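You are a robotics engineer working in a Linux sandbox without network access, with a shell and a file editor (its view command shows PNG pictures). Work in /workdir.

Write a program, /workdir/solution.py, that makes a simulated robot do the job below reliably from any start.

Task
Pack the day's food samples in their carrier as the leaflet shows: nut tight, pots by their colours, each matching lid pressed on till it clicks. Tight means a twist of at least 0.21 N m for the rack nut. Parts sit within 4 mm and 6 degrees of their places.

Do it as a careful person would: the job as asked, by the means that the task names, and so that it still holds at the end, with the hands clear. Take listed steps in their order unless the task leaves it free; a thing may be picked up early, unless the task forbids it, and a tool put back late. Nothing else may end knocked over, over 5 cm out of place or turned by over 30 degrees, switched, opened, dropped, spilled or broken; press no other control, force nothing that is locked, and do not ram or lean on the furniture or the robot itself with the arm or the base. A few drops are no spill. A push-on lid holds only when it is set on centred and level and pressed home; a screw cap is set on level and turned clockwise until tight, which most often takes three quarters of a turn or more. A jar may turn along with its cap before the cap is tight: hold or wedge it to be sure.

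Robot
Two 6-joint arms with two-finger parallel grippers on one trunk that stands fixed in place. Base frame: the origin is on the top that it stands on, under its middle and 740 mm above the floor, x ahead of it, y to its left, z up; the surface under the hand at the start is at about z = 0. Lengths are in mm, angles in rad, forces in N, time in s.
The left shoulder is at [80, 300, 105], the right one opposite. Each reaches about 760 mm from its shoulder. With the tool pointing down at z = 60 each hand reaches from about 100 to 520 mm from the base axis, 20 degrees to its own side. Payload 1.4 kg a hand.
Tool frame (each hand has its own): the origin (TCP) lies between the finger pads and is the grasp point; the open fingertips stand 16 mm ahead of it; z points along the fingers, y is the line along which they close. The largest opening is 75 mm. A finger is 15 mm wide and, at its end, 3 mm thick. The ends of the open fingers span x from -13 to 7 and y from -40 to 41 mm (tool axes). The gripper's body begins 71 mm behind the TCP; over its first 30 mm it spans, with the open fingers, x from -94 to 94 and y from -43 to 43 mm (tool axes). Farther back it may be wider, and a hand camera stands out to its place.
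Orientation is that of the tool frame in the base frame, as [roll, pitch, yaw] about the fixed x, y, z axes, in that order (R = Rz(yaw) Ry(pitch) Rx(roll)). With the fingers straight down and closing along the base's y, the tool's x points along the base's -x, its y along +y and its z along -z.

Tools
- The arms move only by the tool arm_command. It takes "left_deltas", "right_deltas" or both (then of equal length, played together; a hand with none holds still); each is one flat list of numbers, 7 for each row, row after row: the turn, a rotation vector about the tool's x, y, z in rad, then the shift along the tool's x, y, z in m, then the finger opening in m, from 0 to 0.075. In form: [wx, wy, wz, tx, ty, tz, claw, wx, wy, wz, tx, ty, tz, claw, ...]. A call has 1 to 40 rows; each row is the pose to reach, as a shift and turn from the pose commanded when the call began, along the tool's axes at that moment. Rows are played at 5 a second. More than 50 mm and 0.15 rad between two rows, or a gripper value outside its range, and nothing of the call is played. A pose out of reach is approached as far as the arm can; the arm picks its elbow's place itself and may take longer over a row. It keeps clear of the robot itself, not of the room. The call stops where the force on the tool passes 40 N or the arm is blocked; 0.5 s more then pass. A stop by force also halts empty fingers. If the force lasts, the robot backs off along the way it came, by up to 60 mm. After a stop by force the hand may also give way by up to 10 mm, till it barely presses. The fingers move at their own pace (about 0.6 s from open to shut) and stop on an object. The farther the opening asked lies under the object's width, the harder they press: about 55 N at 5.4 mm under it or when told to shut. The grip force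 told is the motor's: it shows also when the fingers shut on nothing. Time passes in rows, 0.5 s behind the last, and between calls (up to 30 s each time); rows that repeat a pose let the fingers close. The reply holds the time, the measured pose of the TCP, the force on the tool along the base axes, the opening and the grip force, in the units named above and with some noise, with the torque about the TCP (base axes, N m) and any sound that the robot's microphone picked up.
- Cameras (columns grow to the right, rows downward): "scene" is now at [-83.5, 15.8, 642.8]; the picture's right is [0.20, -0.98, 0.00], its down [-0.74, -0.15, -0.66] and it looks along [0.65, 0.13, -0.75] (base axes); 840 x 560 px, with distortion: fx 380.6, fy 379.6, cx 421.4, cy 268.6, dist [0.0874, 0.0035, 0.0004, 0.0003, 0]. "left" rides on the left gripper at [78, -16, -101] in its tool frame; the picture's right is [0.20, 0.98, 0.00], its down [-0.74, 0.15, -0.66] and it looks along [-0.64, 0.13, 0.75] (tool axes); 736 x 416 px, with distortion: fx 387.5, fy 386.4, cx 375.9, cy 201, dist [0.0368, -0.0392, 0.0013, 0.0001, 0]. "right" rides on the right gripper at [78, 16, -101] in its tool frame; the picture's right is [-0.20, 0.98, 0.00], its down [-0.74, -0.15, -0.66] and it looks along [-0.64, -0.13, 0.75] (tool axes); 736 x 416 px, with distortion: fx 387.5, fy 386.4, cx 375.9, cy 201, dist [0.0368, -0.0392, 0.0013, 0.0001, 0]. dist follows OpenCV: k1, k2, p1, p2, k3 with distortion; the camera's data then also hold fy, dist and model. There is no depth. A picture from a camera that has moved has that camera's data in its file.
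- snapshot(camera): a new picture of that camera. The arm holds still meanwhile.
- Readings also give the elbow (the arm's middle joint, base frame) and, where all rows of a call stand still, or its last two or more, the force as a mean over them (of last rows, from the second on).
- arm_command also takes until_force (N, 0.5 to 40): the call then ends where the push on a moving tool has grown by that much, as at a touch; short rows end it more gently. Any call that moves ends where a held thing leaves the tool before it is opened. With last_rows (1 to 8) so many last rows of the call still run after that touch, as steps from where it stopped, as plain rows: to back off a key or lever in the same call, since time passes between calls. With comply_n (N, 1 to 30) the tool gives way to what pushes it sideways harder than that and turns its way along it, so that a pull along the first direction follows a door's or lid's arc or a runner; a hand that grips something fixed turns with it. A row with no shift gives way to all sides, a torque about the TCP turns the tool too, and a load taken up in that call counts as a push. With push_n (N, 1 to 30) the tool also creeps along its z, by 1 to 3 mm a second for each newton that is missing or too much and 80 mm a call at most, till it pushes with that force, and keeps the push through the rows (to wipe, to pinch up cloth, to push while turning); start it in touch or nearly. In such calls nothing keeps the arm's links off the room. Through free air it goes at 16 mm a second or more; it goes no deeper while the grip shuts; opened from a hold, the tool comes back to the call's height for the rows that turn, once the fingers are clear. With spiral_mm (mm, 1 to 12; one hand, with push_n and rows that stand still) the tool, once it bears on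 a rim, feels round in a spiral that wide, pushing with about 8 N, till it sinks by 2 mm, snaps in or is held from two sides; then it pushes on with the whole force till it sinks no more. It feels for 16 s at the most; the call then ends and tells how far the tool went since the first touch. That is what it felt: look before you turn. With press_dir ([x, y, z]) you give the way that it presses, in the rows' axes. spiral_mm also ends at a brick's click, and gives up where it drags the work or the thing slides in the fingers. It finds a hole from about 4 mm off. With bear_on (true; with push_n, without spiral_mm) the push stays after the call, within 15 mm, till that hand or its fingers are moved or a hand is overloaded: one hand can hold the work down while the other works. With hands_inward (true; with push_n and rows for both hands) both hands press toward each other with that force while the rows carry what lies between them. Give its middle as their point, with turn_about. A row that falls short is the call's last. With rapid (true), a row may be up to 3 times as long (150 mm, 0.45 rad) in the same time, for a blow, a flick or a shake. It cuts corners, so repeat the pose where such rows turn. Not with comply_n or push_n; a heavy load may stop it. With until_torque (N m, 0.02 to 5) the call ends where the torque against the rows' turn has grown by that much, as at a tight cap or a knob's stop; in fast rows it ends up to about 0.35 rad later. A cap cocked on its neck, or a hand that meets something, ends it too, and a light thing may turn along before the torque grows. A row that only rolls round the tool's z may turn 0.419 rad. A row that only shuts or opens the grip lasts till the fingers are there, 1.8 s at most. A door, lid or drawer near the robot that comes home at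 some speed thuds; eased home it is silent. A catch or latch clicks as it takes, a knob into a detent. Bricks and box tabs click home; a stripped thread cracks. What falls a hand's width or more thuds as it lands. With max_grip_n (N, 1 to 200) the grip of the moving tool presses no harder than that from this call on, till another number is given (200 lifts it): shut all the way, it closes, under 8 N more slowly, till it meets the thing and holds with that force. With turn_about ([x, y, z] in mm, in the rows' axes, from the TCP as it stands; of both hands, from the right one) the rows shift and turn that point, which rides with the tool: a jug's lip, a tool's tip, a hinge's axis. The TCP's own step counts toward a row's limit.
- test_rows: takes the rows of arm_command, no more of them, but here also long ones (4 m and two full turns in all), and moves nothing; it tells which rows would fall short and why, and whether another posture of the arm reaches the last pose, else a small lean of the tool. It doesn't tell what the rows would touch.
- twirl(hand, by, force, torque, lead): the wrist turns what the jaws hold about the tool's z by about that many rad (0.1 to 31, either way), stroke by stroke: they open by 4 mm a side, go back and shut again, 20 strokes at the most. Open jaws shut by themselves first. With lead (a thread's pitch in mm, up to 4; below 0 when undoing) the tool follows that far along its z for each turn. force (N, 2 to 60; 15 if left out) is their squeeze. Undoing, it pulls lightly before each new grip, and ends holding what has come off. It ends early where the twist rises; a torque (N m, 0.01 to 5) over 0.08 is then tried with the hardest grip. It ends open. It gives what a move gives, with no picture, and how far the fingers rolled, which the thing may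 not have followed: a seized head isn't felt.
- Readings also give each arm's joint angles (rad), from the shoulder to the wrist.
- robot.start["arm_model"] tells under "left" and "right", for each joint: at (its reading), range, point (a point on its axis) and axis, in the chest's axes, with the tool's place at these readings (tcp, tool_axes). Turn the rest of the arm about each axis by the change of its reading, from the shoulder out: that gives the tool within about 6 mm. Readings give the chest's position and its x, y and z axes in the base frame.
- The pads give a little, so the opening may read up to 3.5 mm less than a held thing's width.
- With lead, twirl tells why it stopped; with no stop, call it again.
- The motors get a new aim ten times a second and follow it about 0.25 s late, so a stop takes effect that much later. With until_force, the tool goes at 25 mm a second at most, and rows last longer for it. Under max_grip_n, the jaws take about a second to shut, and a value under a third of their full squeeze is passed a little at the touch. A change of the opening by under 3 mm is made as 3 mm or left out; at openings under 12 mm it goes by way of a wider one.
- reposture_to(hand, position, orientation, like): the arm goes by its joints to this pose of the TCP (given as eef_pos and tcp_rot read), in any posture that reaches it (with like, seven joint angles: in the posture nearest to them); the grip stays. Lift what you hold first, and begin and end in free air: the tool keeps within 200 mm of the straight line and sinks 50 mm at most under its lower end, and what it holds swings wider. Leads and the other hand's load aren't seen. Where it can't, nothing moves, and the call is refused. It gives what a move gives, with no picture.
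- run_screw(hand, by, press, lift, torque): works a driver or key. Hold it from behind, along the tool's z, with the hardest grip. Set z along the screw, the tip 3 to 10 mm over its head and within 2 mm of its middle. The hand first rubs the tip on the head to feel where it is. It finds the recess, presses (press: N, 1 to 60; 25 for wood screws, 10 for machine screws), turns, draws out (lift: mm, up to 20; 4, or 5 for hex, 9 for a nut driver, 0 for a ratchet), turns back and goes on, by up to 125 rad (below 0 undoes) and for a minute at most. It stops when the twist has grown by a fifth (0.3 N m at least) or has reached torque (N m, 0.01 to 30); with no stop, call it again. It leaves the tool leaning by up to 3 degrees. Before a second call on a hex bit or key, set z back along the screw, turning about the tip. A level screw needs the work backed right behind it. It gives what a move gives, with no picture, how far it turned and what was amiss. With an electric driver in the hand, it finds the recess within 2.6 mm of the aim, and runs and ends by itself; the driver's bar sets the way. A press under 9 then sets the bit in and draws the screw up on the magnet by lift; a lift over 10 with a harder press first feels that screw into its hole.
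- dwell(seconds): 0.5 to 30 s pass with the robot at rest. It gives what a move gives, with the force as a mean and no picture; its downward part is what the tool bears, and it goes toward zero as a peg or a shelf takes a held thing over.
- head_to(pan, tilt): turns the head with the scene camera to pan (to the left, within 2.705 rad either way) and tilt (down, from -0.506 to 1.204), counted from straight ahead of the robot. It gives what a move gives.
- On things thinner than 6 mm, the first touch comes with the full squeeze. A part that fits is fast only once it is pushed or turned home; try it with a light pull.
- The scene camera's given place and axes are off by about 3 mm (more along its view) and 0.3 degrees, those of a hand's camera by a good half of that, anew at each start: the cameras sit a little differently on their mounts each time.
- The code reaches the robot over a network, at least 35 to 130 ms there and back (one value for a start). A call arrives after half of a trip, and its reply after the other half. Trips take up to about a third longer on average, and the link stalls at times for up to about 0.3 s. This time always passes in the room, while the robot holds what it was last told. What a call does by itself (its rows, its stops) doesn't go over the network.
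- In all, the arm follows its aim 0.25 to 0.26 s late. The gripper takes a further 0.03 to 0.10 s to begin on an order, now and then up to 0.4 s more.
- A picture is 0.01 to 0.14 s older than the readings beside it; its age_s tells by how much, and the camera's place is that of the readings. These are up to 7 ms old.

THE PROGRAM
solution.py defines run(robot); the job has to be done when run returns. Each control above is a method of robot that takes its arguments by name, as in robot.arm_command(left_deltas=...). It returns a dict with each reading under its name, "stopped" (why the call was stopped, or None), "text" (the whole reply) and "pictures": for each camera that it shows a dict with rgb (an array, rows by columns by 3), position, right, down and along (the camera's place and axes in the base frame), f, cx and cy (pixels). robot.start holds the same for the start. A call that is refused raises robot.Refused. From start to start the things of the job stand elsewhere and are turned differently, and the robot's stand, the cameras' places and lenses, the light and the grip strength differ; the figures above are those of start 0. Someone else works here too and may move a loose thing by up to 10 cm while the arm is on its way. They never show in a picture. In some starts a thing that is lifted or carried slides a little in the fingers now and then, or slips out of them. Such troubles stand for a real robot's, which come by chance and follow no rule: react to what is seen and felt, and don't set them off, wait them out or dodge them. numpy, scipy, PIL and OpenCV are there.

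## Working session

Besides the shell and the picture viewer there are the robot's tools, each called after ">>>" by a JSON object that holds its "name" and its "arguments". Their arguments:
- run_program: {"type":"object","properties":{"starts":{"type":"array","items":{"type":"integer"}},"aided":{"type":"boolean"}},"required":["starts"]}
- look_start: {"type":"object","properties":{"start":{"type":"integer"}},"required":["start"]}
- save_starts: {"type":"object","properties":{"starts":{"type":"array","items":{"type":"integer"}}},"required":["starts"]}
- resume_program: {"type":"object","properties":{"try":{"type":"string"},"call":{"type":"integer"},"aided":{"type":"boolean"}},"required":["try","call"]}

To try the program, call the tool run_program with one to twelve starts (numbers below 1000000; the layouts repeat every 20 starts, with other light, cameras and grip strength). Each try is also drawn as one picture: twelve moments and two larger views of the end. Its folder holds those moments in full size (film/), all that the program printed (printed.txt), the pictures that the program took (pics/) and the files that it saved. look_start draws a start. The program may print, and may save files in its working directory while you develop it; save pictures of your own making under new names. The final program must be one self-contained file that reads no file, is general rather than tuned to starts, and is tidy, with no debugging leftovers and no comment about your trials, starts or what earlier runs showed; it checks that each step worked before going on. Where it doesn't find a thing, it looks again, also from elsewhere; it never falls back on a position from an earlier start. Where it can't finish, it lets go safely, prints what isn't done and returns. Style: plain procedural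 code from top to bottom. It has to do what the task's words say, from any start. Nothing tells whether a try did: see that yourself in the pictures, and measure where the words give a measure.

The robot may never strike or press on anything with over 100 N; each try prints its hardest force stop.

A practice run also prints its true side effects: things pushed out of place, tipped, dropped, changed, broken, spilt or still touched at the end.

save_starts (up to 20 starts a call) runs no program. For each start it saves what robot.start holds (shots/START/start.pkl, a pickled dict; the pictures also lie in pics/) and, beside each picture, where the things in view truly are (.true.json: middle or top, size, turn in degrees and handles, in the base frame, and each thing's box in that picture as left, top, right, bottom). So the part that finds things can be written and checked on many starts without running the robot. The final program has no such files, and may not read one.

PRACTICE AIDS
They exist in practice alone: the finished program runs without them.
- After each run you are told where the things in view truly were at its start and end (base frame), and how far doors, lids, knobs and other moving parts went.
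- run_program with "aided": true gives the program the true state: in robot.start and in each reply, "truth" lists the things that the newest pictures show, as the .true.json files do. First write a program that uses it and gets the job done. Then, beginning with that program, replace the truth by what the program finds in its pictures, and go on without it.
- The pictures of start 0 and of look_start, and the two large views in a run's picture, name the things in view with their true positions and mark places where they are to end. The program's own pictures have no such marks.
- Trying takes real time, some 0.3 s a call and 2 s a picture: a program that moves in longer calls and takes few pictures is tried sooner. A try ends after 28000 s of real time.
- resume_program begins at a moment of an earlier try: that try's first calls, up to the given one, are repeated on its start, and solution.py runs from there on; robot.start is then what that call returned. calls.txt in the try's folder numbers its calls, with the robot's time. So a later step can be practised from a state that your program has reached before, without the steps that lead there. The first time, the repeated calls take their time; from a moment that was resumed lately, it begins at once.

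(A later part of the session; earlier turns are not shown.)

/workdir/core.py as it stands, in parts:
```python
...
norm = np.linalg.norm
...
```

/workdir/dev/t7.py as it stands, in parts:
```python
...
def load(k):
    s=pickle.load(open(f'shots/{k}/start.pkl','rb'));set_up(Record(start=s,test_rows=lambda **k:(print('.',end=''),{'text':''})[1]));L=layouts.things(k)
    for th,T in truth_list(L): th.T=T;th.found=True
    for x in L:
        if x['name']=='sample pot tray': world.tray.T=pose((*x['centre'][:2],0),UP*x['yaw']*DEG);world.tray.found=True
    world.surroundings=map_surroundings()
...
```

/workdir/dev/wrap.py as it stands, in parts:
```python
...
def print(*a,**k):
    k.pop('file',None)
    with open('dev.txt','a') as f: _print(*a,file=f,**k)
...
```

```bash
cd /workdir && cat dev/wrap.py dev/common.py dev/p.sh dev/s.sh dev/v.py dev/x14.py dev/mk.sh; ls; ls runs 2>/dev/null | tail -20
```

```text
# ======================= DEV ONLY =======================
import pickle as _pk, time as _tm, traceback as _tb, os as _os
np.set_printoptions(precision=2, suppress=True, linewidth=220)
_print=print
def print(*a,**k):
    k.pop('file',None)
    with open('dev.txt','a') as f: _print(*a,file=f,**k)
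def _err(): print(_tb.format_exc());_print(_tb.format_exc()[-700:])
_FOOD={'lentil':'red','omelette':'blue','salad':'green','custard':'yellow'}
class _Proxy:
    def __init__(s, robot, n=0): s.r=robot; s.start=robot.start; s.Refused=robot.Refused; s.n=n; s.truth=robot.start.get('truth'); s.clock=0; s.log=[]
    def __getattr__(s, name):
        def call(**k):
            r=getattr(s.r,name)(**k); s.n+=1; s.clock=r.get('clock',s.clock)
            if r.get('truth'): s.truth=r['truth']
            s.log.append((s.n,name,k,{a:b for a,b in r.items() if a not in('pictures',)}))
            extra=[l for l in r['text'].split('\n') if l.strip() and not any(l.startswith(p) for p in('clock','left_','right_','chest','head pan','left joints allow','right joints allow','stops so far'))]
            if name not in('snapshot','test_rows') and (extra or r.get('stopped')): print('   [%d %s t=%.0f]'%(s.n,name,s.clock),r.get('stopped'),'|',' / '.join(extra)[:400])
            return r
        return call
def _state():
    return _pk.dumps({k:v for k,v in vars(world).items() if k!='robot'})
def checkpoint(tag=''):
    open('state_%03d.pkl'%world.robot.n,'wb').write(_state()); print('== checkpoint',world.robot.n,tag,'t=%.0f'%world.robot.clock,'cpu %.0f'%_tm.process_time())
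_follow,_look,_develop=follow,look,develop
_fits=[]
_match=match
def match(view,thing,T,cov):
    f=_match(view,thing,T,cov); _fits.append(f); return f
def follow(view,thing):
    _fits.clear(); T0=relate(thing,view.camera)[0]; r=_follow(view,thing)
    if r is not None:
        f=max([f for f in _fits if f] or [None],key=lambda f:f.merit if f else 0); d=twist_of(inv(T0)@relate(thing,view.camera)[0])
        view.note=getattr(view,'note',[])+['%s%s %.2f/%.1f %.1f,%.1f'%('' if r else '!!',''.join(w[0] if i<len(thing.name.split())-1 else w for i,w in enumerate(thing.name.split())),f.merit if f else 0,f.share if f else 0,norm(d[:3]),norm(d[3:5 if thing.kind in('pot','lid','nut') else 6])/DEG)]
    return r
def develop(camera,picture):
    _pk.dump((_state(),camera.name,{k:v for k,v in picture.items() if k!='rgb'}),open('look_%03d.pkl'%world.robot.n,'wb'))
    return _develop(camera,picture)
_take_in=take_in
def take_in(v):
    v=_take_in(v); print('  look %d %s:'%(world.robot.n,v.camera.name),' | '.join(getattr(v,'note',[]))); return v
def truth_of(thing):
    best=None
    for t in world.robot.truth or []:
        n=t['name'];nm={'sample carrier':'carrier','pot rack':'rack','rack nut':'nut','cold pack':'cold pack'}.get(n)
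        if n.endswith('sample pot'): nm=_FOOD[n.split()[0]]+' pot'
        if n.endswith('pot lid'): nm=n.split()[0]+' lid'
        if nm and thing.name.startswith(nm) and (best is None or norm(t['centre'][:2]-where(thing)[:2,3])<norm(best['centre'][:2]-where(thing)[:2,3])): best=t
    return best and {k:best[k] for k in('centre','yaw','tilt','foot_top_z')}
def resume_from(robot,path):
    vars(world).clear(); vars(world).update(_pk.load(open(path,'rb'))); vars(world).setdefault('failures',[]); world.robot=robot; robot.n=int(path[-7:-4])
def finish(robot):
    _pk.dump(robot.log,open('log.pkl','wb')); print('END calls',robot.n,'t',robot.clock,'cpu %.0f'%_tm.process_time())
_rehearse,_come_down,_lower_in,_move,_stow,_tighten,_survey,_set_down,_let_go,_find,_jiggle,_press,_run,_pick_up,_search=rehearse,come_down,lower_in,move,stow,tighten,survey,set_down,let_go,find,jiggle,press,run,pick_up,search
def rehearse(arm,aim,clear,last,tol,check):
    def chk():
        T=raised(aim(),last);a=where(arm)[:3,3]-T[:3,3];check();T=raised(aim(),last);d=bearing(arm,T[:3,3])[0]
        R=np.array([spoke(d),spoke(d+np.pi/2),UP]);print('    rehearse at %.0f: track'%last,(R@a).round(1),'miss',(R@(where(arm)[:3,3]-T[:3,3])).round(1),'rot',(twist_of(where(arm)@inv(T))[3:]/DEG).round(1),'trim',(arm.trim*1e3).round())
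    _rehearse(arm,aim,clear,last,tol,chk)
def show(p):
    a=p.arm;f=lambda T:'r%3.0f h%4.0f'%(bearing(a,T[:3,3])[1],wrap(heading_of(T)-bearing(a,T[:3,3])[0])/DEG)
    print('PLAN',p.thing.name,a.name,'open',p.opening,'lean %2.0f shift %2.0f z%2.0f'%(np.arcsin(p.grasp[2,0])/-DEG,p.grasp[0,3],p.grasp[2,3]),'pick',f(p.pick),'put',f(p.put),'cost %.1f tip %.0f top %.0f'%(p.cost,p.way.tip/DEG,p.way.poses[:,2,3].max()),'' if p.seat.parent is not None else 'RELAY')
def tline(th):
    t=truth_of(th);return '%s: true %s z%s yaw %s tilt %s'%(th.name,t['centre'][:2],t['foot_top_z'],t['yaw'],t['tilt']) if t else th.name+': no truth'
def tr(*ths):
    for th in ths: print('   ',tline(th),'est',(where(th)[:3,3]).round(1),'yaw %.1f'%(yaw_of(where(th))/DEG))
def ft(arm,r): print('   F',r[arm.name+'_force'],'M',r[arm.name+'_ft_torque'],'w',r[arm.name+'_width'],'ff',r[arm.name+'_finger_force'],'tcp',where(arm)[:3,3].round(1))
def move(p): checkpoint('plan');show(p);_move(p)
def pick_up(p): _pick_up(p);print('  gripped',p.arm.width);checkpoint('gripped')
def lower_in(arm,T,asked):
    left=_lower_in(arm,T,asked);print('  lower_in left %.1f'%left,'off',(where(arm)[:3,3]-T[:3,3]).round(1));return left
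def set_down(arm,seat,heading):
    ok=_set_down(arm,seat,heading)
    if not ok: print('STUCK',arm.held.name);tr(arm.held);checkpoint('stuck')
    return ok
def jiggle(arm,T,radius): print('JIGGLE',arm.held.name,radius);checkpoint('jiggle');_jiggle(arm,T,radius)
def press(arm,q,point,force):
    r=_press(arm,q,point,force);print('  press',force,r[arm.name+'_force'],((arm.q-q)*1e3).round());return r
def let_go(arm,parent):
    th=arm.held;seat=arm.plan.seat;_let_go(arm,parent);T=inv(seat.T)@relate(th,seat.parent)[0]
    print('  placed',T[:3,3].round(1),'tilt %.1f'%(tilt_of(T)/DEG),'SITS' if sits(th,seat) else 'NOT SEATED',tline(th))
def find(th): print('FIND',th.name);checkpoint('find');_find(th);tr(th)
def search(view,th,*a,**k):
    _fits.clear();r=_search(view,th,*a,**k);print('  look search',view.camera.name,th.name,r,sorted(['%.2f/%.1f'%(f.merit,f.share) for f in _fits if f])[::-1][:3]);return r
_drive=drive
def tighten():
    global drive
    checkpoint('tighten');a,l,h=plan_strokes();print('TIGHTEN',a.name,round(l/DEG),round(np.ptp(h)/DEG));tw=[]
    def drive(arm,w):
        r=_drive(arm,w)
        if arm.opening==0: tw.append(r[arm.name+'_ft_torque'][2])
        return r
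    try: _tighten()
    finally: drive=_drive;print('  twists',tw,'z %.1f'%world.nut.T[2,3],world.nut.tight);tr(world.nut,world.carrier)
def survey():
    _survey();checkpoint('surveyed')
    for th in world.things:
        t=truth_of(th)
        if not th.found or t and norm(where(th)[:2,3]-t['centre'][:2])>8: print('SURVEY',th.name,th.found,where(th)[:3,3],t)
def run(robot):
    robot=_Proxy(robot)
    try: _run(robot)
    except Exception: _err()
    finish(robot)
def resumed(robot,path,then=None):
    global set_up,survey
    set_up=lambda r:resume_from(r,path);survey=then or (lambda:None)
    robot=_Proxy(robot)
    try: _run(robot)
    except Exception: _err()
    finish(robot)
_slant_in=slant_in
def slant_in(arm,seat,heading):
    a=_slant_in(arm,seat,heading);r=world.robot.log[-1][3];P=place_of(seat);far=np.sign(P[:3,0]@(P-arm.foot)[:3,3]);print('  lower_in slanted: off',((inv(P)@where(arm.held))[:3,3]*(far,far,1)).round(1),'F',r[arm.name+'_force']);return a
_notice=keep_track
def keep_track(*a):
    m=_notice(*a)
    if m: print('NOTICED',[t.name for t in m])
    return m
#!/bin/bash
# short view of a run's printout:  p.sh NNN[_startK] [grep -v pattern] [width]
for f in /workdir/runs/$1/dev.txt; do echo "#### $(basename $(dirname $f))"
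sed -e 's/np.float64//g' -e 's/\([0-9]\.[0-9][0-9]\)[0-9]*/\1/g' -e "s/'centre': //g; s/'foot_top_z': //g; s/  */ /g; s/\.0\([], ]\)/\1/g" $f | grep -v -E "${2:-^ look|^== |rehearse|^ press|gripped|lower_in}" | cut -c1-${3:-220}; done
#!/bin/bash
# only the unusual lines of a run
/workdir/dev/p.sh $1 '^ look|^== |rehearse|gripped|lower_in|^ press|heard: snap$| SITS |^PLAN.*[0-9] $|^ twists|^ carrier:|^TIGHTEN|^JIGGLE.* 2$|^dropped|slipped out|^FIND|^ nut: .*z\[91' ${2:-150} | uniq -c | sed 's/^ *1 //' | awk -v m=${3:-30} '/^####/{n=0} n++<m || /^END|^Not done|packed/'
"""v.py RUN call call ... : replay the look of these calls offline and draw the outlines -> v/m.png"""
import sys,glob; sys.path.insert(0,'/workdir/dev'); sys.path.insert(0,'/workdir')
from t1 import *
from PIL import Image
def rundir(run): return glob.glob('/workdir/runs/%s*'%run)[0]
def load_look(run,n):
    d=rundir(run);looks=sorted(glob.glob(d+'/look_*.pkl'),key=lambda f:int(f.split('_')[-1][:-4]));pics=sorted(glob.glob(d+'/pics/*.png'),key=lambda f:int(f.split('/')[-1].split('_')[0]))
    f=pics[len(pics)-len(looks)+looks.index(d+'/look_%03d.pkl'%n)]
    st,cam,pic=pickle.load(open(d+'/look_%03d.pkl'%n,'rb'));assert cam in f,f
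    vars(world).clear();vars(world).update(pickle.loads(st));pic['rgb']=np.array(Image.open(f).convert('RGB'))
    world.robot=Record(snapshot=lambda camera:{'pictures':{cam:pic}})
    return world.scene if cam=='scene' else getattr(world,cam).camera
def sheet(ims,cols=2,out='/workdir/v/m.png'):
    h=max(i.shape[0] for i in ims);w=max(i.shape[1] for i in ims);W=np.zeros((h*((len(ims)+cols-1)//cols),w*min(cols,len(ims)),3),np.uint8)
    for k,i in enumerate(ims): W[k//cols*h:k//cols*h+i.shape[0],k%cols*w:k%cols*w+i.shape[1]]=i
    cv2.imwrite(out,W[...,::-1])
if __name__=='__main__':
    ims=[];crop=None;args=sys.argv[2:]
    if args[0].startswith('c'): crop=list(map(int,args[0][1:].split(',')));args=args[1:]
    for n in map(int,args):
        v=look(load_look(sys.argv[1],n));print(n,{k:x for k,x in v.shows.items() if x is not None});im=overlay(v,2)
        im=im[2*crop[1]:2*crop[3],2*crop[0]:2*crop[2]].copy() if crop else cv2.resize(im,None,fx=.5,fy=.5,interpolation=cv2.INTER_AREA)
        cv2.putText(im,str(n),(4,16),0,.5,(255,0,255),1);ims.append(im)
    sheet(ims,3 if crop else 2)

_P=eval(open('/workdir/dev/n.txt').read())
_rng=np.random.default_rng();_dropped=set();_travel=travel;_rows_for=rows_for
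def travel(arm,goal):
    global rows_for
    th=arm.held
    if th is None or th.name in _dropped: return _travel(arm,goal)
    _dropped.add(th.name);k=int(_rng.choice([6,7,7,8,9,11,14,18]))
    if _rng.random()>_P.get(th.kind,0): return _travel(arm,goal)
    def rf(arm,commands):
        r=np.array(_rows_for(arm,commands)[arm.name+'_deltas']).reshape(-1,7)[:k];r[k-3:,6]=min(.075,(HOLDS[th.kind].width+8)/1e3)
        r=np.vstack([r,r[-1:],r[-1:]])
        order(world.robot.arm_command,**{arm.name+'_deltas':r.ravel().tolist()})
        order(world.robot.arm_command,**{arm.name+'_deltas':[0,0,0,0,0,0,0]*5})
        arm.command,arm.tracked=arm.q.copy(),False
        print('DROP',th.name,'row',k,'of',len(commands),'at',where(th)[:3,3].round())
        raise Setback('dropped')
    rows_for=rf
    try: _travel(arm,goal)
    finally: rows_for=_rows_for
#!/bin/bash
cd /workdir && dev/build.sh && cat core.py dev/wrap.py dev/common.py $1 > solution.py && python3 -c "import solution"
core.py
dev
pics
runs
shots
solution.py
src
start0
v
029_start38
029_start59
030_start41
030_start42
030_start45
030_start47
031_start33
031_start34
031_start35
031_start36
031_start37
031_start41
031_start42
031_start45
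032_start33
032_start35
032_start42
032_start45
032_start47
032_start59
```

```bash
cd /workdir && grep -n "PLAN blue pot" runs/032_start42/dev.txt | head; dev/p.sh 032_start42 'XXXX' 260 | awk '/PLAN blue pot/{f=1} f' | head -70
```

```text
223:PLAN blue pot left open 62 lean 15 shift -1 z53 pick r459 h  -2 put r385 h  21 cost 1.2 tip 2 top 176 
271:PLAN blue pot left open 62 lean 15 shift -1 z53 pick r457 h   0 put r386 h  66 cost 1.5 tip 4 top 176 
284:PLAN blue pot left open 62 lean 15 shift -1 z53 pick r456 h  45 put r386 h  66 cost 1.7 tip 6 top 135 
320:PLAN blue pot right open 62 lean 10 shift -0 z53 pick r259 h  -5 put r438 h   7 cost 0.6 tip 6 top 176 
328:PLAN blue pot right open 62 lean 10 shift -0 z53 pick r259 h  40 put r438 h   7 cost 0.9 tip 6 top 176 
PLAN blue pot left open 62 lean 15 shift -1 z53 pick r459 h -2 put r385 h 21 cost 1.2 tip 2 top 176 
 look 312 left: rlid 0.96/0.5 0.1,0 | blid 1.00/0.5 0.2,0 | glid 0.92/0.4 0,0 | ylid 1.00/0.7 0.1,0 | bpot 0.91/0.7 0.1,0 | gpot 0.90/1 0.2,0.1 | ypot 0.93/0.7 0,0 | ptray 0.93/0.3 0.6,0.3
 look 314 left: rlid 0.93/0.7 0.2,0 | blid 1.00/0.4 0.1,0 | ylid 1.00/0.5 0,0 | bpot 0.96/0.9 0.1,0 | gpot 0.78/1 0.2,0.1 | ypot 0.89/0.6 0.1,0 | ptray 0.79/0.3 0.2,0.1
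 rehearse at 38: track [-0.4 -0.3 1.9] miss [-0.3 -0.2 1.7] rot [-0.2 -0.1 0.1] trim [-2. 10. -8. 4. 1. 5.]
 look 316 left: rlid 0.90/1 0.3,0 | bpot 0.88/1 0.1,0 | gpot 0.77/0.7 0.2,0.1 | ypot 0.85/0.4 0,0 | ptray 1.00/0.3 2.1,0.4
 rehearse at 0: track [ 0.3 -0.8 -4. ] miss [ 0.4 -0.9 -4.3] rot [0.5 0.1 0. ] trim [ 1. -3. -2. 2. 2. 7.]
 gripped 43.9
== checkpoint 317 gripped t=971 cpu 145
 look 319 left: blid 1.00/0.7 1.3,0.1 | !!bpot 0.30/0.9 0,0.0
 look 321 left: blid 1.00/0.5 0.1,0 | !!bpot 0.24/0.8 0,0 | nut 0.79/0.3 0.2,0.0
 rehearse at 35: track [-2.9 1.5 0. ] miss [-3.1 1.5 0.1] rot [-0.1 0.5 0.1] trim [-2. 2. -9. -4. -4. 3.]
 look 323 left: blid 1.00/0.5 0.7,0.1 | !!bpot 0.33/0.9 0,0.0
 rehearse at 28: track [-1.9 0.3 14.6] miss [-1.7 0.6 14.8] rot [ 0. -0.8 -0.2] trim [ -1. 18. 11. -24. 1. -1.]
 look 325 left: blid 1.00/0.4 0.7,0.1 | !!bpot 0.26/0.9 0,0.0
 rehearse at 28: track [ 2.6 -1. 15.5] miss [ 2.8 -1.3 15.8] rot [-1.2 -2. -0.2] trim [ -0. 34. 27. -31. -3. -2.]
 look 327 left: blid 1.00/0.4 0.7,0.1 | !!bpot 0.30/0.9 0,0.0
 rehearse at 28: track [ 2.9 -1.1 15.3] miss [ 3.1 -1.1 15.6] rot [-1.5 -1.7 -0.2] trim [ -1. 40. 39. -37. -10. -3.]
 look 329 left: blid 0.96/0.4 0.8,0.1 | !!bpot 0.36/0.9 0,0.0
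 rehearse at 28: track [ 2.5 -0.9 15.1] miss [ 2.7 -1.1 15.5] rot [-1.3 -2.5 -0.2] trim [ -1. 40. 40. -34. -12. -4.]
 look 331 left: blid 0.93/0.5 0.4,0 | !!bpot 0.29/0.9 0,0.0
 rehearse at 28: track [ 3. -1. 15.4] miss [ 3.1 -1. 15.6] rot [-1.3 -2.2 -0.2] trim [ -1. 40. 40. -35. -15. -4.]
the hand keeps missing its aim
 look 334 left: !!rlid 0.14/0.6 0,0 | !!blid 0.03/0.9 0,0 | !!glid 0.04/0.4 0,0 | !!ylid 0.50/1 0,0 | !!rpot 0.00/0.6 0,0 | !!bpot 0.40/0.9 0,0 | !!ypot 0.20/0.9 0,0 | !!ptray 0.12/0.4 0,0.0
 look 336 left: !!rlid 0.11/0.6 0,0 | !!blid 0.02/1 0,0 | !!glid 0.03/0.3 0,0 | !!ylid 0.50/1 0,0 | !!rpot 0.00/0.6 0,0 | bpot 0.52/0.9 13.1,5.7 | !!gpot 0.04/0.4 0,0 | !!ypot 0.23/0.7 0,0 | !!ptray 0.06/0.4 0,0.0
 rehearse at 35: track [-29.3 81.5 15. ] miss [-35.1 80.3 2.4] rot [ 5.6 -14.2 3.1] trim [-21. 40. 20. -40. 5. -24.]
 look 338 left: !!rlid 0.09/0.5 0,0 | !!blid 0.05/1 0,0 | !!glid 0.06/0.5 0,0 | !!ylid 0.02/0.5 0,0 | !!rpot 0.02/0.9 0,0 | bpot 0.65/0.9 10.4,0.9 | !!gpot 0.00/0.3 0,0 | !!ypot 0.19/0.6 0,0 | !!ptray 0.03/0.4 0,0.0
 rehearse at 35: track [-27.2 64.4 5. ] miss [-22.5 65.9 -3.9] rot [ 8.4 -10.2 2. ] trim [-37. 40. 4. -40. 21. -40.]
 look 340 left: !!rlid 0.04/0.9 0,0 | !!glid 0.10/0.5 0,0 | !!ylid 0.01/0.7 0,0 | !!rpot 0.05/0.3 0,0 | !!bpot 0.20/0.9 0,0 | !!gpot 0.04/1 0,0 | ypot 0.52/0.3 1.7,0.2
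 rehearse at 35: track [ 7.9 -23.8 -10.6] miss [ 8.4 -23.1 -9.6] rot [-4.9 -0.4 -0.1] trim [-25. 28. 9. -28. 10. -28.]
 look 342 left: !!rlid 0.04/0.9 0,0 | !!glid 0.08/0.6 0,0 | !!ylid 0.07/0.6 0,0 | bpot 0.57/0.8 23.2,24.2 | !!gpot 0.02/1 0,0 | !!ypot 0.28/0.5 0,0 | !!ptray 0.05/0.3 0,0.0
 rehearse at 35: track [ 4. -14.4 -10.6] miss [ 10.4 -14.4 -10.7] rot [19. 6.3 0.6] trim [-15. 24. -1. -18. 6. -18.]
 look 344 left: !!rlid 0.08/0.5 0,0 | !!glid 0.13/0.4 0,0 | !!ylid 0.05/0.6 0,0 | !!rpot 0.03/0.5 0,0 | bpot 0.82/0.8 1.3,0.4 | !!gpot 0.08/1 0,0 | !!ypot 0.29/0.3 0,0.0
 rehearse at 35: track [ 1.2 -7.8 -12.7] miss [ 0.4 -8.6 -12.5] rot [ 1.4 1.2 -0. ] trim [ -8. 14. 0. -16. 4. -9.]
the hand keeps missing its aim
 look 347 left: !!rlid 0.07/0.3 0,0 | !!glid 0.10/0.5 0,0 | !!ylid 0.04/0.6 0,0 | !!rpot 0.03/0.4 0,0 | bpot 0.82/0.8 0.8,0.5 | !!gpot 0.05/1 0,0 | !!ypot 0.36/0.6 0,0.0
 look 349 left: !!rlid 0.06/0.4 0,0 | !!glid 0.12/0.4 0,0 | !!ylid 0.03/0.5 0,0 | !!rpot 0.05/0.4 0,0 | bpot 0.93/0.8 0.4,0.2 | !!gpot 0.07/1 0,0 | !!ypot 0.27/0.5 0,0.0
 rehearse at 35: track [-1.3 -2.1 -9.6] miss [-1.5 -2.1 -9.4] rot [1. 0.9 0.4] trim [ -3. -1. -10. -10. 1. 3.]
 look 351 left: !!rlid 0.07/0.3 0,0 | !!glid 0.14/0.3 0,0 | !!ylid 0.08/0.5 0,0 | !!rpot 0.11/0.7 0,0 | bpot 0.87/0.8 0.3,0.2 | !!gpot 0.07/1 0,0 | !!ypot 0.26/0.5 0,0.0
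 rehearse at 28: track [0.3 0.4 0.5] miss [0.3 0.3 0.5] rot [ 0.1 -0.2 -0. ] trim [ -3. 2. -14. -5. 3. 2.]
 lower_in left -2.9 off [-0.3 0.7 -2.9]
 look 357 left: !!glid 0.13/0.4 0,0 | !!ylid 0.10/0.5 0,0 | !!rpot 0.04/0.7 0,0 | bpot 1.00/0.4 1.1,0.3 | !!gpot 0.04/1 0,0 | !!ypot 0.30/0.9 0,0.0
 placed [-151.1 -268.2 -31.1] tilt 0.2 NOT SEATED blue pot: true [246, -118] z[0, 66] yaw -98 tilt 0
 look 358 scene: !!rlid 0.25/0.3 0,0 | bpot 0.76/0.8 0,0 | !!ypot 0.26/0.8 0,0 | !!ptray 0.30/0.4 0,0.0
 look search scene red lid False ['0.86/0.2', '0.26/0.4']
 look search scene yellow pot True ['0.92/1.0', '0.91/1.0', '0.53/1.0']
NOTICED ['yellow pot']
 look 363 right: fingers 0.92/1 0,0 | !!ylid 0.21/0.9 0,0 | ypot 0.88/1 3,0.9
== checkpoint 363 plan t=1090 cpu 162
PLAN blue pot left open 62 lean 15 shift -1 z53 pick r457 h 0 put r386 h 66 cost 1.5 tip 4 top 176 
 look 368 left: !!rlid 0.02/0.5 0,0 | !!blid 0.00/0.5 0,0 | !!glid 0.10/0.3 0,0 | !!ylid 0.03/0.5 0,0 | !!rpot 0.02/0.3 0,0 | bpot 0.91/0.6 1.6,0.3 | !!gpot 0.02/1 0,0 | ypot 0.93/0.9 1.2,0.3 | !!ptray 0.04/0.3 0,0.0
 look search left red lid True ['0.97/0.6', '0.96/0.4', '0.93/0.5']
 look search left blue lid False ['0.79/0.4', '0.71/0.3', '0.51/0.8']
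 look search left green lid False ['0.62/1.0', '0.59/1.0', '0.54/1.0']
 look search left yellow lid True ['0.97/0.5', '0.88/0.5', '0.18/0.7']
 look search left red pot True ['0.77/1.0', '0.52/1.0', '0.22/0.9']
 look search left green pot True ['0.75/0.9', '0.26/1.0', '0.06/0.8']
NOTICED ['red lid', 'yellow lid', 'red pot', 'green pot']
the red lid has moved
 look 370 scene: rlid 1.00/0.8 0,0 | ylid 0.98/1 0,0 | rpot 0.99/1 0,0 | bpot 0.85/1 0,0 | gpot 0.86/0.5 0,0 | ypot 0.91/1 0,0 | !!ptray 0.29/0.4 0,0.0
 look 374 right: fingers 0.96/1 0,0 | rlid 0.97/1 1.1,0.3 | !!glid 0.06/0.9 0,0 | ylid 0.90/0.8 0.8,0.5 | rpot 0.88/1 1.6,0.7 | bpot 0.78/0.6 0.2,0.1 | gpot 0.82/0.4 0.8,0.7 | !!ptray 0.26/0.5 0,0.0
== checkpoint 374 plan t=1148 cpu 168
PLAN blue pot left open 62 lean 15 shift -1 z53 pick r456 h 45 put r386 h 66 cost 1.7 tip 6 top 135 
 look 378 left: rlid 1.00/1 0.5,0.1 | !!glid 0.06/1 0,0 | ylid 1.00/0.7 0.2,0.3 | rpot 0.88/1 0.1,0.2 | bpot 0.91/0.7 0.3,0.1 | gpot 0.84/0.6 0.2,0.2 | !!ptray 0.15/0.5 0,0.0
 look search left green lid False ['0.77/0.3']
 look 380 left: rlid 0.96/0.9 0.9,0.1 | !!glid 0.06/1 0,0 | ylid 0.97/1 0.1,0 | rpot 0.91/1 0.1,0.1 | bpot 0.95/0.9 0.2,0 | gpot 0.79/0.4 0.2,0.2 | !!ptray 0.17/0.5 0,0.0
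 look search left green lid False []
 rehearse at 38: track [ 3.5 -1.9 1.4] miss [ 3.5 -2.5 1.1] rot [-0.7 -0.1 -0.2] trim [-0. -3. -0. -2. -1. 3.]
 look 382 left: rlid 0.98/0.9 0.4,0.1 | !!glid 0.05/0.8 0,0 | ylid 1.00/0.8 0.2,0 | rpot 0.85/0.9 0.1,0.1 | bpot 0.94/0.9 0.2,0 | gpot 0.74/0.4 0,0 | !!ptray 0.14/0.4 0,0.0
 look search left green lid False []
 rehearse at 38: track [-1.9 1.2 -4.5] miss [-1.7 1.6 -4.5] rot [0.6 0.1 0.3] trim [ -2. -6. -10. 0. 1. 4.]
```

```bash
cd /workdir && python3 dev/v.py 032_start42 316 319 321 323 331 334 && python3 - <<'E'
import pickle,numpy as np
np.set_printoptions(precision=1,suppress=True,linewidth=200)
L=pickle.load(open('/workdir/runs/032_start42/log.pkl','rb'))
for n,name,k,r in L:
    if 312<=n<=336:
        t=[ (x['name'],x['centre'],x['yaw'],x['tilt'],x['foot_top_z']) for x in (r.get('truth') or []) if 'omelette' in x['name'] or 'carrier' in x['name']]
        print(n,name,r.get('stopped'),r.get('left_eef_pos'),r.get('left_force'),r.get('left_width'),t)
E
```

```text
316 {'red lid': True, 'blue pot': True, 'green pot': True, 'yellow pot': True, 'pot tray': True}
319 {'blue lid': True, 'blue pot': False}
321 {'blue lid': True, 'blue pot': False, 'nut': True}
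323 {'blue lid': True, 'blue pot': False}
331 {'blue lid': True, 'blue pot': False}
334 {'red lid': False, 'blue lid': False, 'green lid': False, 'yellow lid': False, 'red pot': False, 'blue pot': False, 'yellow pot': False, 'pot tray': False}
312 snapshot None None None None [('sample carrier', [363.0, 102.0, 53.0], -3.0, 0, [0.0, 105.0]), ('omelette sample pot', [246.0, -122.0, 37.0], -91.0, 0, [4.0, 70.0])]
313 arm_command None [249.3, -115.5, 99.2] [1.7, -4.8, 3.0] 61.9 [('sample carrier', [363.0, 102.0, 53.0], -3.0, 0, [0.0, 105.0]), ('omelette sample pot', [246.0, -122.0, 37.0], -91.0, 0, [4.0, 70.0])]
314 snapshot None None None None [('sample carrier', [363.0, 102.0, 53.0], -3.0, 0, [0.0, 105.0]), ('omelette sample pot', [246.0, -122.0, 37.0], -91.0, 0, [4.0, 70.0])]
315 arm_command None [248.7, -116.8, 55.1] [2.1, -1.8, 0.5] 61.9 [('sample carrier', [363.0, 102.0, 53.0], -3.0, 0, [0.0, 105.0]), ('omelette sample pot', [246.0, -122.0, 37.0], -91.0, 0, [4.0, 70.0])]
316 snapshot None None None None [('sample carrier', [363.0, 102.0, 53.0], -3.0, 0, [0.0, 105.0]), ('omelette sample pot', [246.0, -122.0, 37.0], -91.0, 0, [4.0, 70.0])]
317 arm_command None [248.9, -116.7, 55.0] [0.2, 0.4, -0.1] 43.9 [('sample carrier', [363.0, 102.0, 53.0], -3.0, 0, [0.0, 105.0]), ('omelette sample pot', [246.0, -122.0, 37.0], -92.0, 0, [4.0, 70.0])]
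318 arm_command None [411.1, 140.9, 126.2] [4.6, -2.7, 0.8] 43.8 [('sample carrier', [363.0, 102.0, 53.0], -3.0, 0, [0.0, 105.0]), ('omelette sample pot', [411.0, 136.0, 90.0], -30.0, 3, [55.0, 124.0])]
319 snapshot None None None None [('sample carrier', [363.0, 102.0, 53.0], -3.0, 0, [0.0, 105.0]), ('omelette sample pot', [411.0, 136.0, 90.0], -30.0, 3, [55.0, 124.0])]
320 arm_command None [410.6, 144.0, 113.9] [-3.8, 1.1, -2.5] 43.8 [('sample carrier', [363.0, 102.0, 53.0], -3.0, 0, [0.0, 105.0]), ('omelette sample pot', [411.0, 141.0, 78.0], -30.0, 4, [43.0, 112.0])]
321 snapshot None None None None [('sample carrier', [363.0, 102.0, 53.0], -3.0, 0, [0.0, 105.0]), ('omelette sample pot', [411.0, 141.0, 78.0], -30.0, 4, [43.0, 112.0])]
322 arm_command None [411.3, 142.4, 121.3] [2.3, -0.9, 8.5] 43.8 [('sample carrier', [363.0, 102.0, 53.0], -3.0, 0, [0.0, 105.0]), ('omelette sample pot', [413.0, 140.0, 86.0], -30.0, 6, [50.0, 122.0])]
323 snapshot None None None None [('sample carrier', [363.0, 102.0, 53.0], -3.0, 0, [0.0, 105.0]), ('omelette sample pot', [413.0, 140.0, 86.0], -30.0, 6, [50.0, 122.0])]
324 arm_command None [414.6, 139.1, 121.8] [0.4, 0.5, 13.2] 43.8 [('sample carrier', [363.0, 102.0, 53.0], -3.0, 0, [0.0, 105.0]), ('omelette sample pot', [415.0, 136.0, 87.0], -29.0, 4, [53.0, 122.0])]
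325 snapshot None None None None [('sample carrier', [363.0, 102.0, 53.0], -3.0, 0, [0.0, 105.0]), ('omelette sample pot', [415.0, 136.0, 87.0], -29.0, 4, [53.0, 122.0])]
326 arm_command None [414.7, 139.2, 121.3] [0.8, -0.9, 17.5] 43.8 [('sample carrier', [363.0, 102.0, 53.0], -3.0, 0, [0.0, 105.0]), ('omelette sample pot', [415.0, 136.0, 87.0], -29.0, 4, [53.0, 122.0])]
327 snapshot None None None None [('sample carrier', [363.0, 102.0, 53.0], -3.0, 0, [0.0, 105.0]), ('omelette sample pot', [415.0, 136.0, 87.0], -29.0, 4, [53.0, 122.0])]
328 arm_command None [414.3, 139.6, 120.8] [0.0, 0.6, 18.2] 43.8 [('sample carrier', [363.0, 102.0, 53.0], -3.0, 0, [0.0, 105.0]), ('omelette sample pot', [415.0, 136.0, 87.0], -29.0, 4, [53.0, 122.0])]
329 snapshot None None None None [('sample carrier', [363.0, 102.0, 53.0], -3.0, 0, [0.0, 105.0]), ('omelette sample pot', [415.0, 136.0, 87.0], -29.0, 4, [53.0, 122.0])]
330 arm_command None [414.7, 139.6, 120.8] [-0.6, 0.1, 16.6] 43.8 [('sample carrier', [363.0, 102.0, 53.0], -3.0, 0, [0.0, 105.0]), ('omelette sample pot', [415.0, 136.0, 87.0], -29.0, 4, [53.0, 122.0])]
331 snapshot None None None None [('sample carrier', [363.0, 102.0, 53.0], -3.0, 0, [0.0, 105.0]), ('omelette sample pot', [415.0, 136.0, 87.0], -29.0, 4, [53.0, 122.0])]
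332 arm_command None [416.5, 139.8, 122.8] [-1.9, 0.9, 4.6] 43.8 [('sample carrier', [363.0, 102.0, 53.0], -3.0, 0, [0.0, 105.0]), ('omelette sample pot', [416.0, 136.0, 88.0], -29.0, 3, [53.0, 122.0])]
333 arm_command None [313.0, -57.5, 105.7] [10.9, 10.5, 7.6] 43.8 [('sample carrier', [306.0, 6.0, 53.0], -27.0, 0, [0.0, 105.0]), ('omelette sample pot', [323.0, -53.0, 69.0], -87.0, 16, [29.0, 110.0])]
334 snapshot None None None None [('sample carrier', [306.0, 6.0, 53.0], -27.0, 0, [0.0, 105.0]), ('omelette sample pot', [323.0, -53.0, 69.0], -87.0, 16, [29.0, 110.0])]
335 arm_command None [311.5, -56.7, 104.3] [10.0, 8.0, 13.9] 43.8 [('sample carrier', [306.0, 6.0, 53.0], -27.0, 0, [0.0, 105.0]), ('omelette sample pot', [323.0, -53.0, 69.0], -88.0, 17, [29.0, 110.0])]
336 snapshot None None None None [('sample carrier', [306.0, 6.0, 53.0], -27.0, 0, [0.0, 105.0]), ('omelette sample pot', [323.0, -53.0, 69.0], -88.0, 17, [29.0, 110.0])]
```

View /workdir/v/m.png

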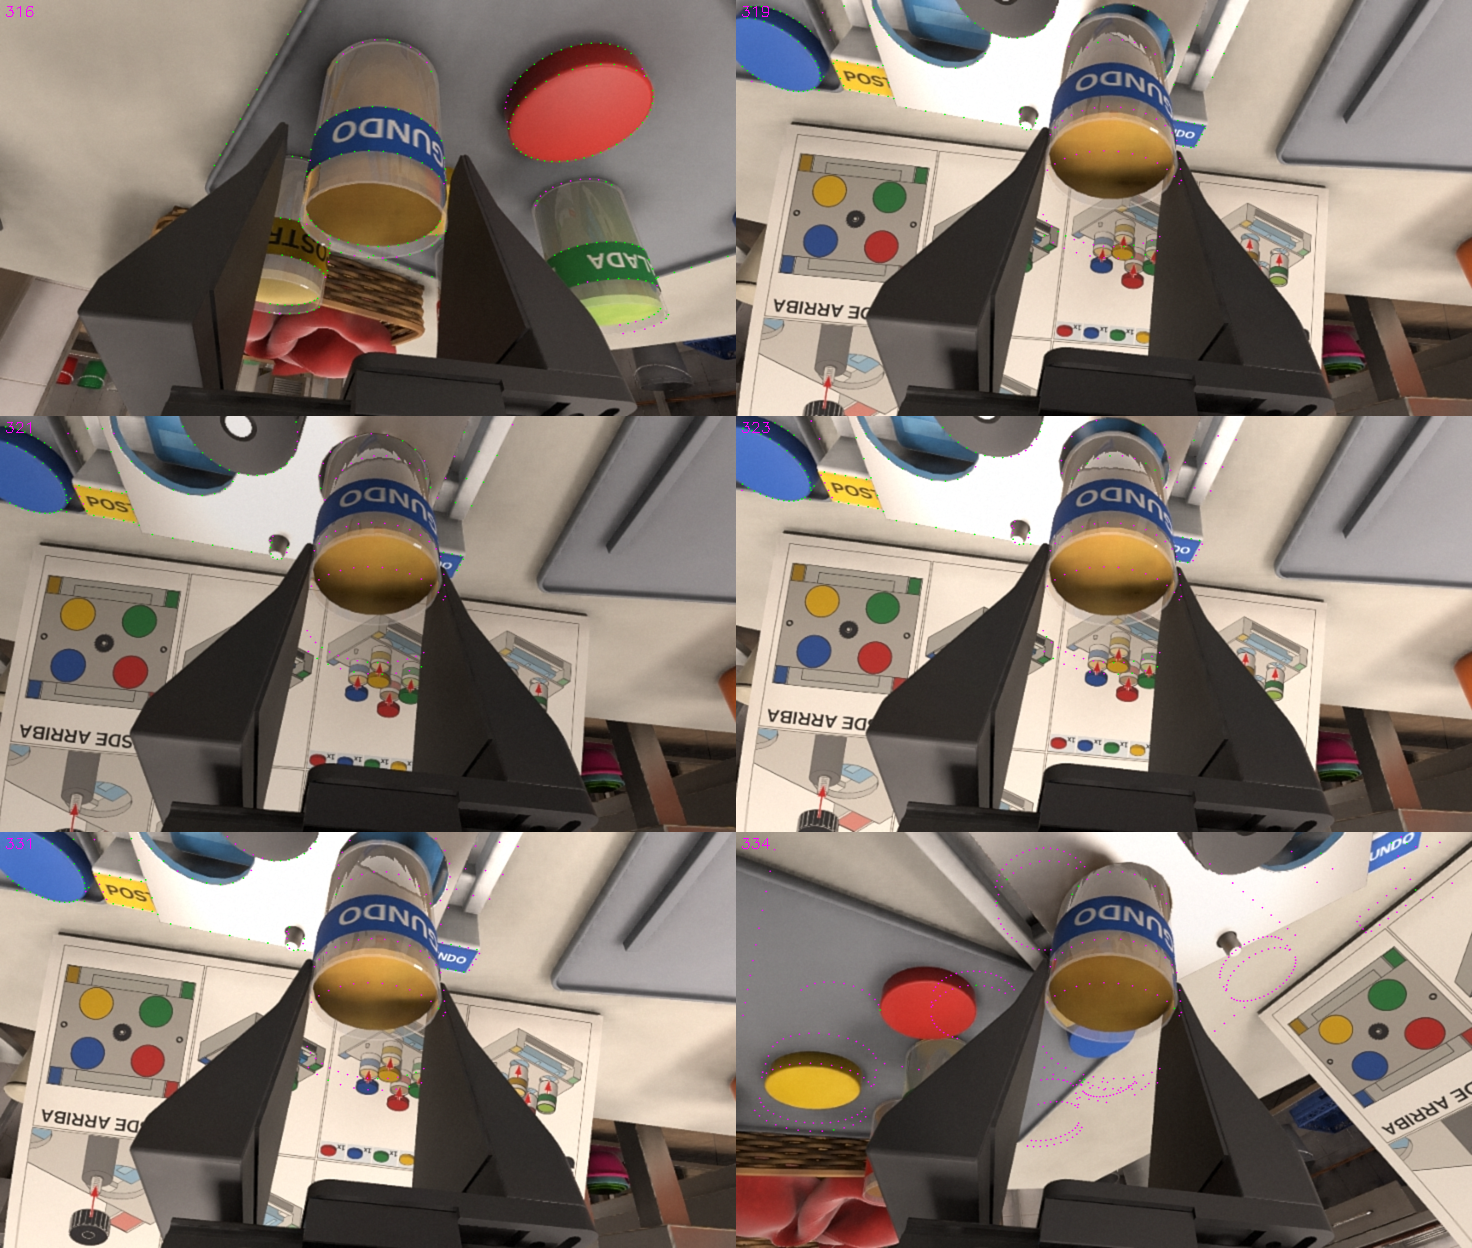

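```bash
cd /workdir && cat > dev/t23.py <<'E'
import pickle,numpy as np,glob,sys
from scipy.spatial.transform import Rotation as Ro
np.set_printoptions(precision=1,suppress=True,linewidth=200)
tot=0
for f in sorted(glob.glob('/workdir/runs/*/log.pkl')):
    L=pickle.load(open(f,'rb'))
    for arm in('left','right'):
        cur=None
        for n,name,k,r in L:
            if arm+'_eef_pos' not in r or not r.get('truth'): continue
            p=np.array(r[arm+'_eef_pos']);R=Ro.from_euler('xyz',r[arm+'_tcp_rot']).as_matrix()
            held=r[arm+'_finger_force']>8 and r[arm+'_width']>15
            if held:
                c=[t for t in r['truth'] if any(w in t['name'] for w in('pot','pack','nut','lid')) and 'tray' not in t['name']]
                if cur is None:
                    if not c: continue
                    t=min(c,key=lambda t:np.linalg.norm(np.array(t['centre'])-p))
                    if np.linalg.norm(np.array(t['centre'])-p)>70: continue
                    cur=dict(name=t['name'],rel=R.T@(np.array(t['centre'])-p),n=n,p=p,steps=[]);tot+=1
                else:
                    c=[t for t in c if t['name']==cur['name']]
                    if not c: continue
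                    t=min(c,key=lambda t:np.linalg.norm(R.T@(np.array(t['centre'])-p)-cur['rel']))
                    d=R.T@(np.array(t['centre'])-p)-cur['rel']
                    if np.linalg.norm(d)<60: cur['steps'].append((n,d,t['tilt']))
            elif cur:
                if cur['steps']:
                    n,d,tl=max(cur['steps'],key=lambda s:np.linalg.norm(s[1]))
                    if np.linalg.norm(d)>7.5:
                        first=[s for s in cur['steps'] if np.linalg.norm(s[1])>.7*np.linalg.norm(d)][0]
                        print(f.split('/')[-2],arm,cur['name'],'grip',cur['n'],'first',first[0],first[1],'max',n,d,'tilt',tl)
                cur=None
print(tot)
E
python3 dev/t23.py | cut -c1-150 | tail -70
```

```text
Traceback (most recent call last):
  File "/workdir/dev/t23.py", line 9, in <module>
    for n,name,k,r in L:
        ^^^^^^^^^^
ValueError: too many values to unpack (expected 4)
```

```bash
cd /workdir && sed -i "s/    L=pickle.load(open(f,'rb'))/    L=[x for x in pickle.load(open(f,'rb')) if len(x)==4]/" dev/t23.py && python3 dev/t23.py > /tmp/sl.txt; wc -l /tmp/sl.txt; cut -c1-150 /tmp/sl.txt | tail -70
```

```text
562 /tmp/sl.txt
031_start42 left rack nut grip 232 first 233 [-10.9   0.9   1.8] max 233 [-10.9   0.9   1.8] tilt 0
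031_start42 left rack nut grip 238 first 239 [-11.3   0.8   1.8] max 240 [-11.3   0.7   1.8] tilt 0
031_start42 left rack nut grip 244 first 245 [-11.4   1.5   0.6] max 245 [-11.4   1.5   0.6] tilt 0
031_start42 left rack nut grip 250 first 251 [-10.3   1.1   2.1] max 251 [-10.3   1.1   2.1] tilt 0
031_start42 left rack nut grip 256 first 257 [-10.8   1.3   1.8] max 258 [-11.1   1.3   1.7] tilt 0
031_start42 left rack nut grip 262 first 267 [-5.1 -5.3  2. ] max 272 [-9.9 -0.3  1.1] tilt 0
031_start42 left rack nut grip 278 first 283 [-5.6 -4.6  2.3] max 286 [-9.2 -2.9  2.4] tilt 0
032_start33 right rack nut grip 164 first 165 [-19.1  -2.1   2.4] max 165 [-19.1  -2.1   2.4] tilt 0
032_start33 right rack nut grip 185 first 186 [-16.1  -7.8   2. ] max 187 [-16.2  -7.8   1.9] tilt 0
032_start33 right rack nut grip 191 first 192 [-17.   -8.2   0.7] max 192 [-17.   -8.2   0.7] tilt 0
032_start33 right rack nut grip 197 first 198 [-18.3  -7.6   1.7] max 198 [-18.3  -7.6   1.7] tilt 0
032_start33 right rack nut grip 203 first 204 [-17.3  -7.8   1.8] max 204 [-17.3  -7.8   1.8] tilt 0
032_start33 right rack nut grip 209 first 210 [-17.1  -8.6   1.6] max 211 [-17.2  -8.6   1.5] tilt 0
032_start33 right rack nut grip 215 first 216 [-18.1  -8.8   0.6] max 216 [-18.1  -8.8   0.6] tilt 0
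032_start33 right rack nut grip 221 first 222 [-18.1  -8.6   1.7] max 222 [-18.1  -8.6   1.7] tilt 0
032_start33 right rack nut grip 227 first 228 [-17.8  -8.4   1.5] max 228 [-17.8  -8.4   1.5] tilt 0
032_start33 right rack nut grip 233 first 234 [-17.5  -8.    0.8] max 234 [-17.5  -8.    0.8] tilt 0
032_start33 right rack nut grip 239 first 244 [ -4.5 -14.2  -0.6] max 251 [-17.5  -8.8   1.5] tilt 0
032_start33 right rack nut grip 255 first 260 [ -5.1 -14.   -1.7] max 266 [-17.1  -9.    1.6] tilt 0
032_start33 right rack nut grip 271 first 275 [ -3.3 -11.8  -1.5] max 277 [ -4.9 -13.2  -1.5] tilt 0
032_start33 right custard sample pot grip 291 first 300 [-0.5  5.6 -4.2] max 305 [ 1.5  6.7 -3.8] tilt 1
032_start33 right custard sample pot grip 316 first 317 [ -2.9 -10.4  -1.6] max 317 [ -2.9 -10.4  -1.6] tilt 7
032_start33 right omelette sample pot grip 339 first 340 [13.9  2.2  2.7] max 344 [12.1  6.6  4.1] tilt 1
032_start33 right omelette sample pot grip 427 first 428 [14.   5.   5.2] max 437 [ 7.7 12.9  7.8] tilt 0
032_start33 right salad sample pot grip 449 first 450 [-5.2 -8.1  1.3] max 457 [-5.8 -8.3  0.6] tilt 2
032_start35 left cold pack grip 51 first 52 [-3.   3.4  6. ] max 52 [-3.   3.4  6. ] tilt 5
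032_start42 left rack nut grip 200 first 201 [-13.9  -0.3  -0.4] max 202 [-13.    6.4  -2.1] tilt 0
032_start42 left rack nut grip 224 first 225 [-9.4  0.8  2.3] max 225 [-9.4  0.8  2.3] tilt 0
032_start42 left rack nut grip 230 first 231 [-9.9  0.7  0.6] max 232 [-10.1   0.7   0.5] tilt 0
032_start42 left rack nut grip 236 first 237 [-9.5  1.   1.5] max 237 [-9.5  1.   1.5] tilt 0
032_start42 left rack nut grip 242 first 243 [-9.4  1.4  1.8] max 243 [-9.4  1.4  1.8] tilt 0
032_start42 left rack nut grip 248 first 249 [-9.6  0.8  1.7] max 250 [-9.9  0.9  1.7] tilt 0
032_start42 left rack nut grip 254 first 255 [-10.4   1.1   0.6] max 255 [-10.4   1.1   0.6] tilt 0
032_start42 left rack nut grip 260 first 261 [-10.7   1.3   1.7] max 261 [-10.7   1.3   1.7] tilt 0
032_start42 left rack nut grip 266 first 267 [-10.3   1.2   1.8] max 267 [-10.3   1.2   1.8] tilt 0
032_start42 left rack nut grip 272 first 273 [-9.8  1.3  0.7] max 273 [-9.8  1.3  0.7] tilt 0
032_start42 left rack nut grip 278 first 279 [-10.5   1.    1.8] max 280 [-10.6   0.9   1.8] tilt 0
032_start42 left rack nut grip 284 first 289 [-5.4 -4.3  2.2] max 293 [-9.6 -1.9  2.5] tilt 0
032_start42 left omelette sample pot grip 317 first 318 [ 7.  -0.9 16.9] max 341 [13.  -0.4 17.9] tilt 21
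032_start42 left omelette sample pot grip 385 first 386 [ 3.4  4.  -5.3] max 391 [ 2.4  5.6 -5.9] tilt 0
032_start42 right lentil sample pot grip 467 first 468 [8.7 3.8 7.4] max 475 [8.  9.6 9.3] tilt 2
032_start42 right custard sample pot grip 507 first 508 [-7.  -4.1  1.3] max 509 [-7.9 -3.   2.1] tilt 1
032_start42 right custard sample pot grip 546 first 547 [ 6.9 -2.2  2.7] max 548 [9.4 3.5 4.1] tilt 2
032_start42 right salad sample pot grip 571 first 572 [ 8.5 10.7  4.5] max 582 [ 8.9 11.9  9.7] tilt 2
032_start42 right blue pot lid grip 663 first 664 [-10.1   1.1   4.6] max 675 [-10.8   1.4   4.3] tilt 0
032_start42 right yellow pot lid grip 724 first 727 [5.3 2.4 1.7] max 738 [ 8.3  0.1 -2.1] tilt 1
032_start42 right green pot lid grip 751 first 752 [11.2 -6.9  1.9] max 767 [13.  -8.5 -0.9] tilt 1
032_start45 left pot rack grip 133 first 134 [1.6 5.  3.5] max 144 [1.6 7.2 3.9] tilt 1
032_start45 left rack nut grip 183 first 184 [ -2.8 -10.1  -0.2] max 188 [ -2.8 -10.5   0.1] tilt 3
032_start45 left rack nut grip 201 first 202 [14.  -4.8 -1.2] max 203 [14.2 -4.7 -1.2] tilt 0
032_start45 left rack nut grip 207 first 208 [13.1 -4.9 -0.5] max 208 [13.1 -4.9 -0.5] tilt 0
032_start45 left rack nut grip 213 first 214 [12.2 -4.7 -0.3] max 215 [12.5 -4.8 -0.4] tilt 0
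032_start45 left rack nut grip 219 first 220 [12.1 -5.1 -1.4] max 220 [12.1 -5.1 -1.4] tilt 0
032_start45 left rack nut grip 225 first 226 [11.2 -5.2 -0.4] max 226 [11.2 -5.2 -0.4] tilt 0
032_start45 left rack nut grip 231 first 232 [12.3 -5.1 -0.2] max 232 [12.3 -5.1 -0.2] tilt 0
032_start45 left rack nut grip 237 first 238 [12.1 -5.1 -1.1] max 238 [12.1 -5.1 -1.1] tilt 0
032_start45 left rack nut grip 243 first 244 [12.3 -5.  -0. ] max 245 [12.3 -5.1 -0.1] tilt 0
032_start45 left rack nut grip 249 first 250 [12.4 -5.2 -0.1] max 250 [12.4 -5.2 -0.1] tilt 0
032_start45 left rack nut grip 255 first 261 [ 9.1  4.3 -1.8] max 265 [13.4 -3.2 -1.3] tilt 0
032_start45 left rack nut grip 271 first 277 [ 9.4  5.4 -1.9] max 280 [13.9  0.4 -1.6] tilt 0
032_start45 right lentil sample pot grip 294 first 295 [-6.4  3.9  2.4] max 298 [-6.6  6.2  2.3] tilt 1
032_start47 left cold pack grip 106 first 107 [11.9 -4.  -0.6] max 116 [14.4 -4.3  4. ] tilt 4
032_start47 left pot rack grip 151 first 152 [ -7.2 -13.4   5.4] max 152 [ -7.2 -13.4   5.4] tilt 1
032_start47 right cold pack grip 53 first 54 [ 4.5 -0.6 -5.3] max 59 [ 7.6  1.1 -4.4] tilt 7
032_start47 right rack nut grip 284 first 291 [2.8 5.  1.1] max 295 [ 7.1  4.  -0.3] tilt 0
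032_start47 right custard sample pot grip 355 first 356 [ 1.2  6.  -1.3] max 362 [ 1.5  7.3 -1.1] tilt 0
032_start59 left cold pack grip 54 first 55 [ 0.3 10.1 -2.6] max 60 [-0.2 10.  -3.1] tilt 7
032_start59 left cold pack grip 102 first 103 [ 12.1 -10.5   1.7] max 111 [ 12.9 -10.3   4. ] tilt 0
032_start59 left pot rack grip 146 first 147 [12.9 -5.3  4.3] max 159 [13.6 -4.8  4.2] tilt 0
1034
```

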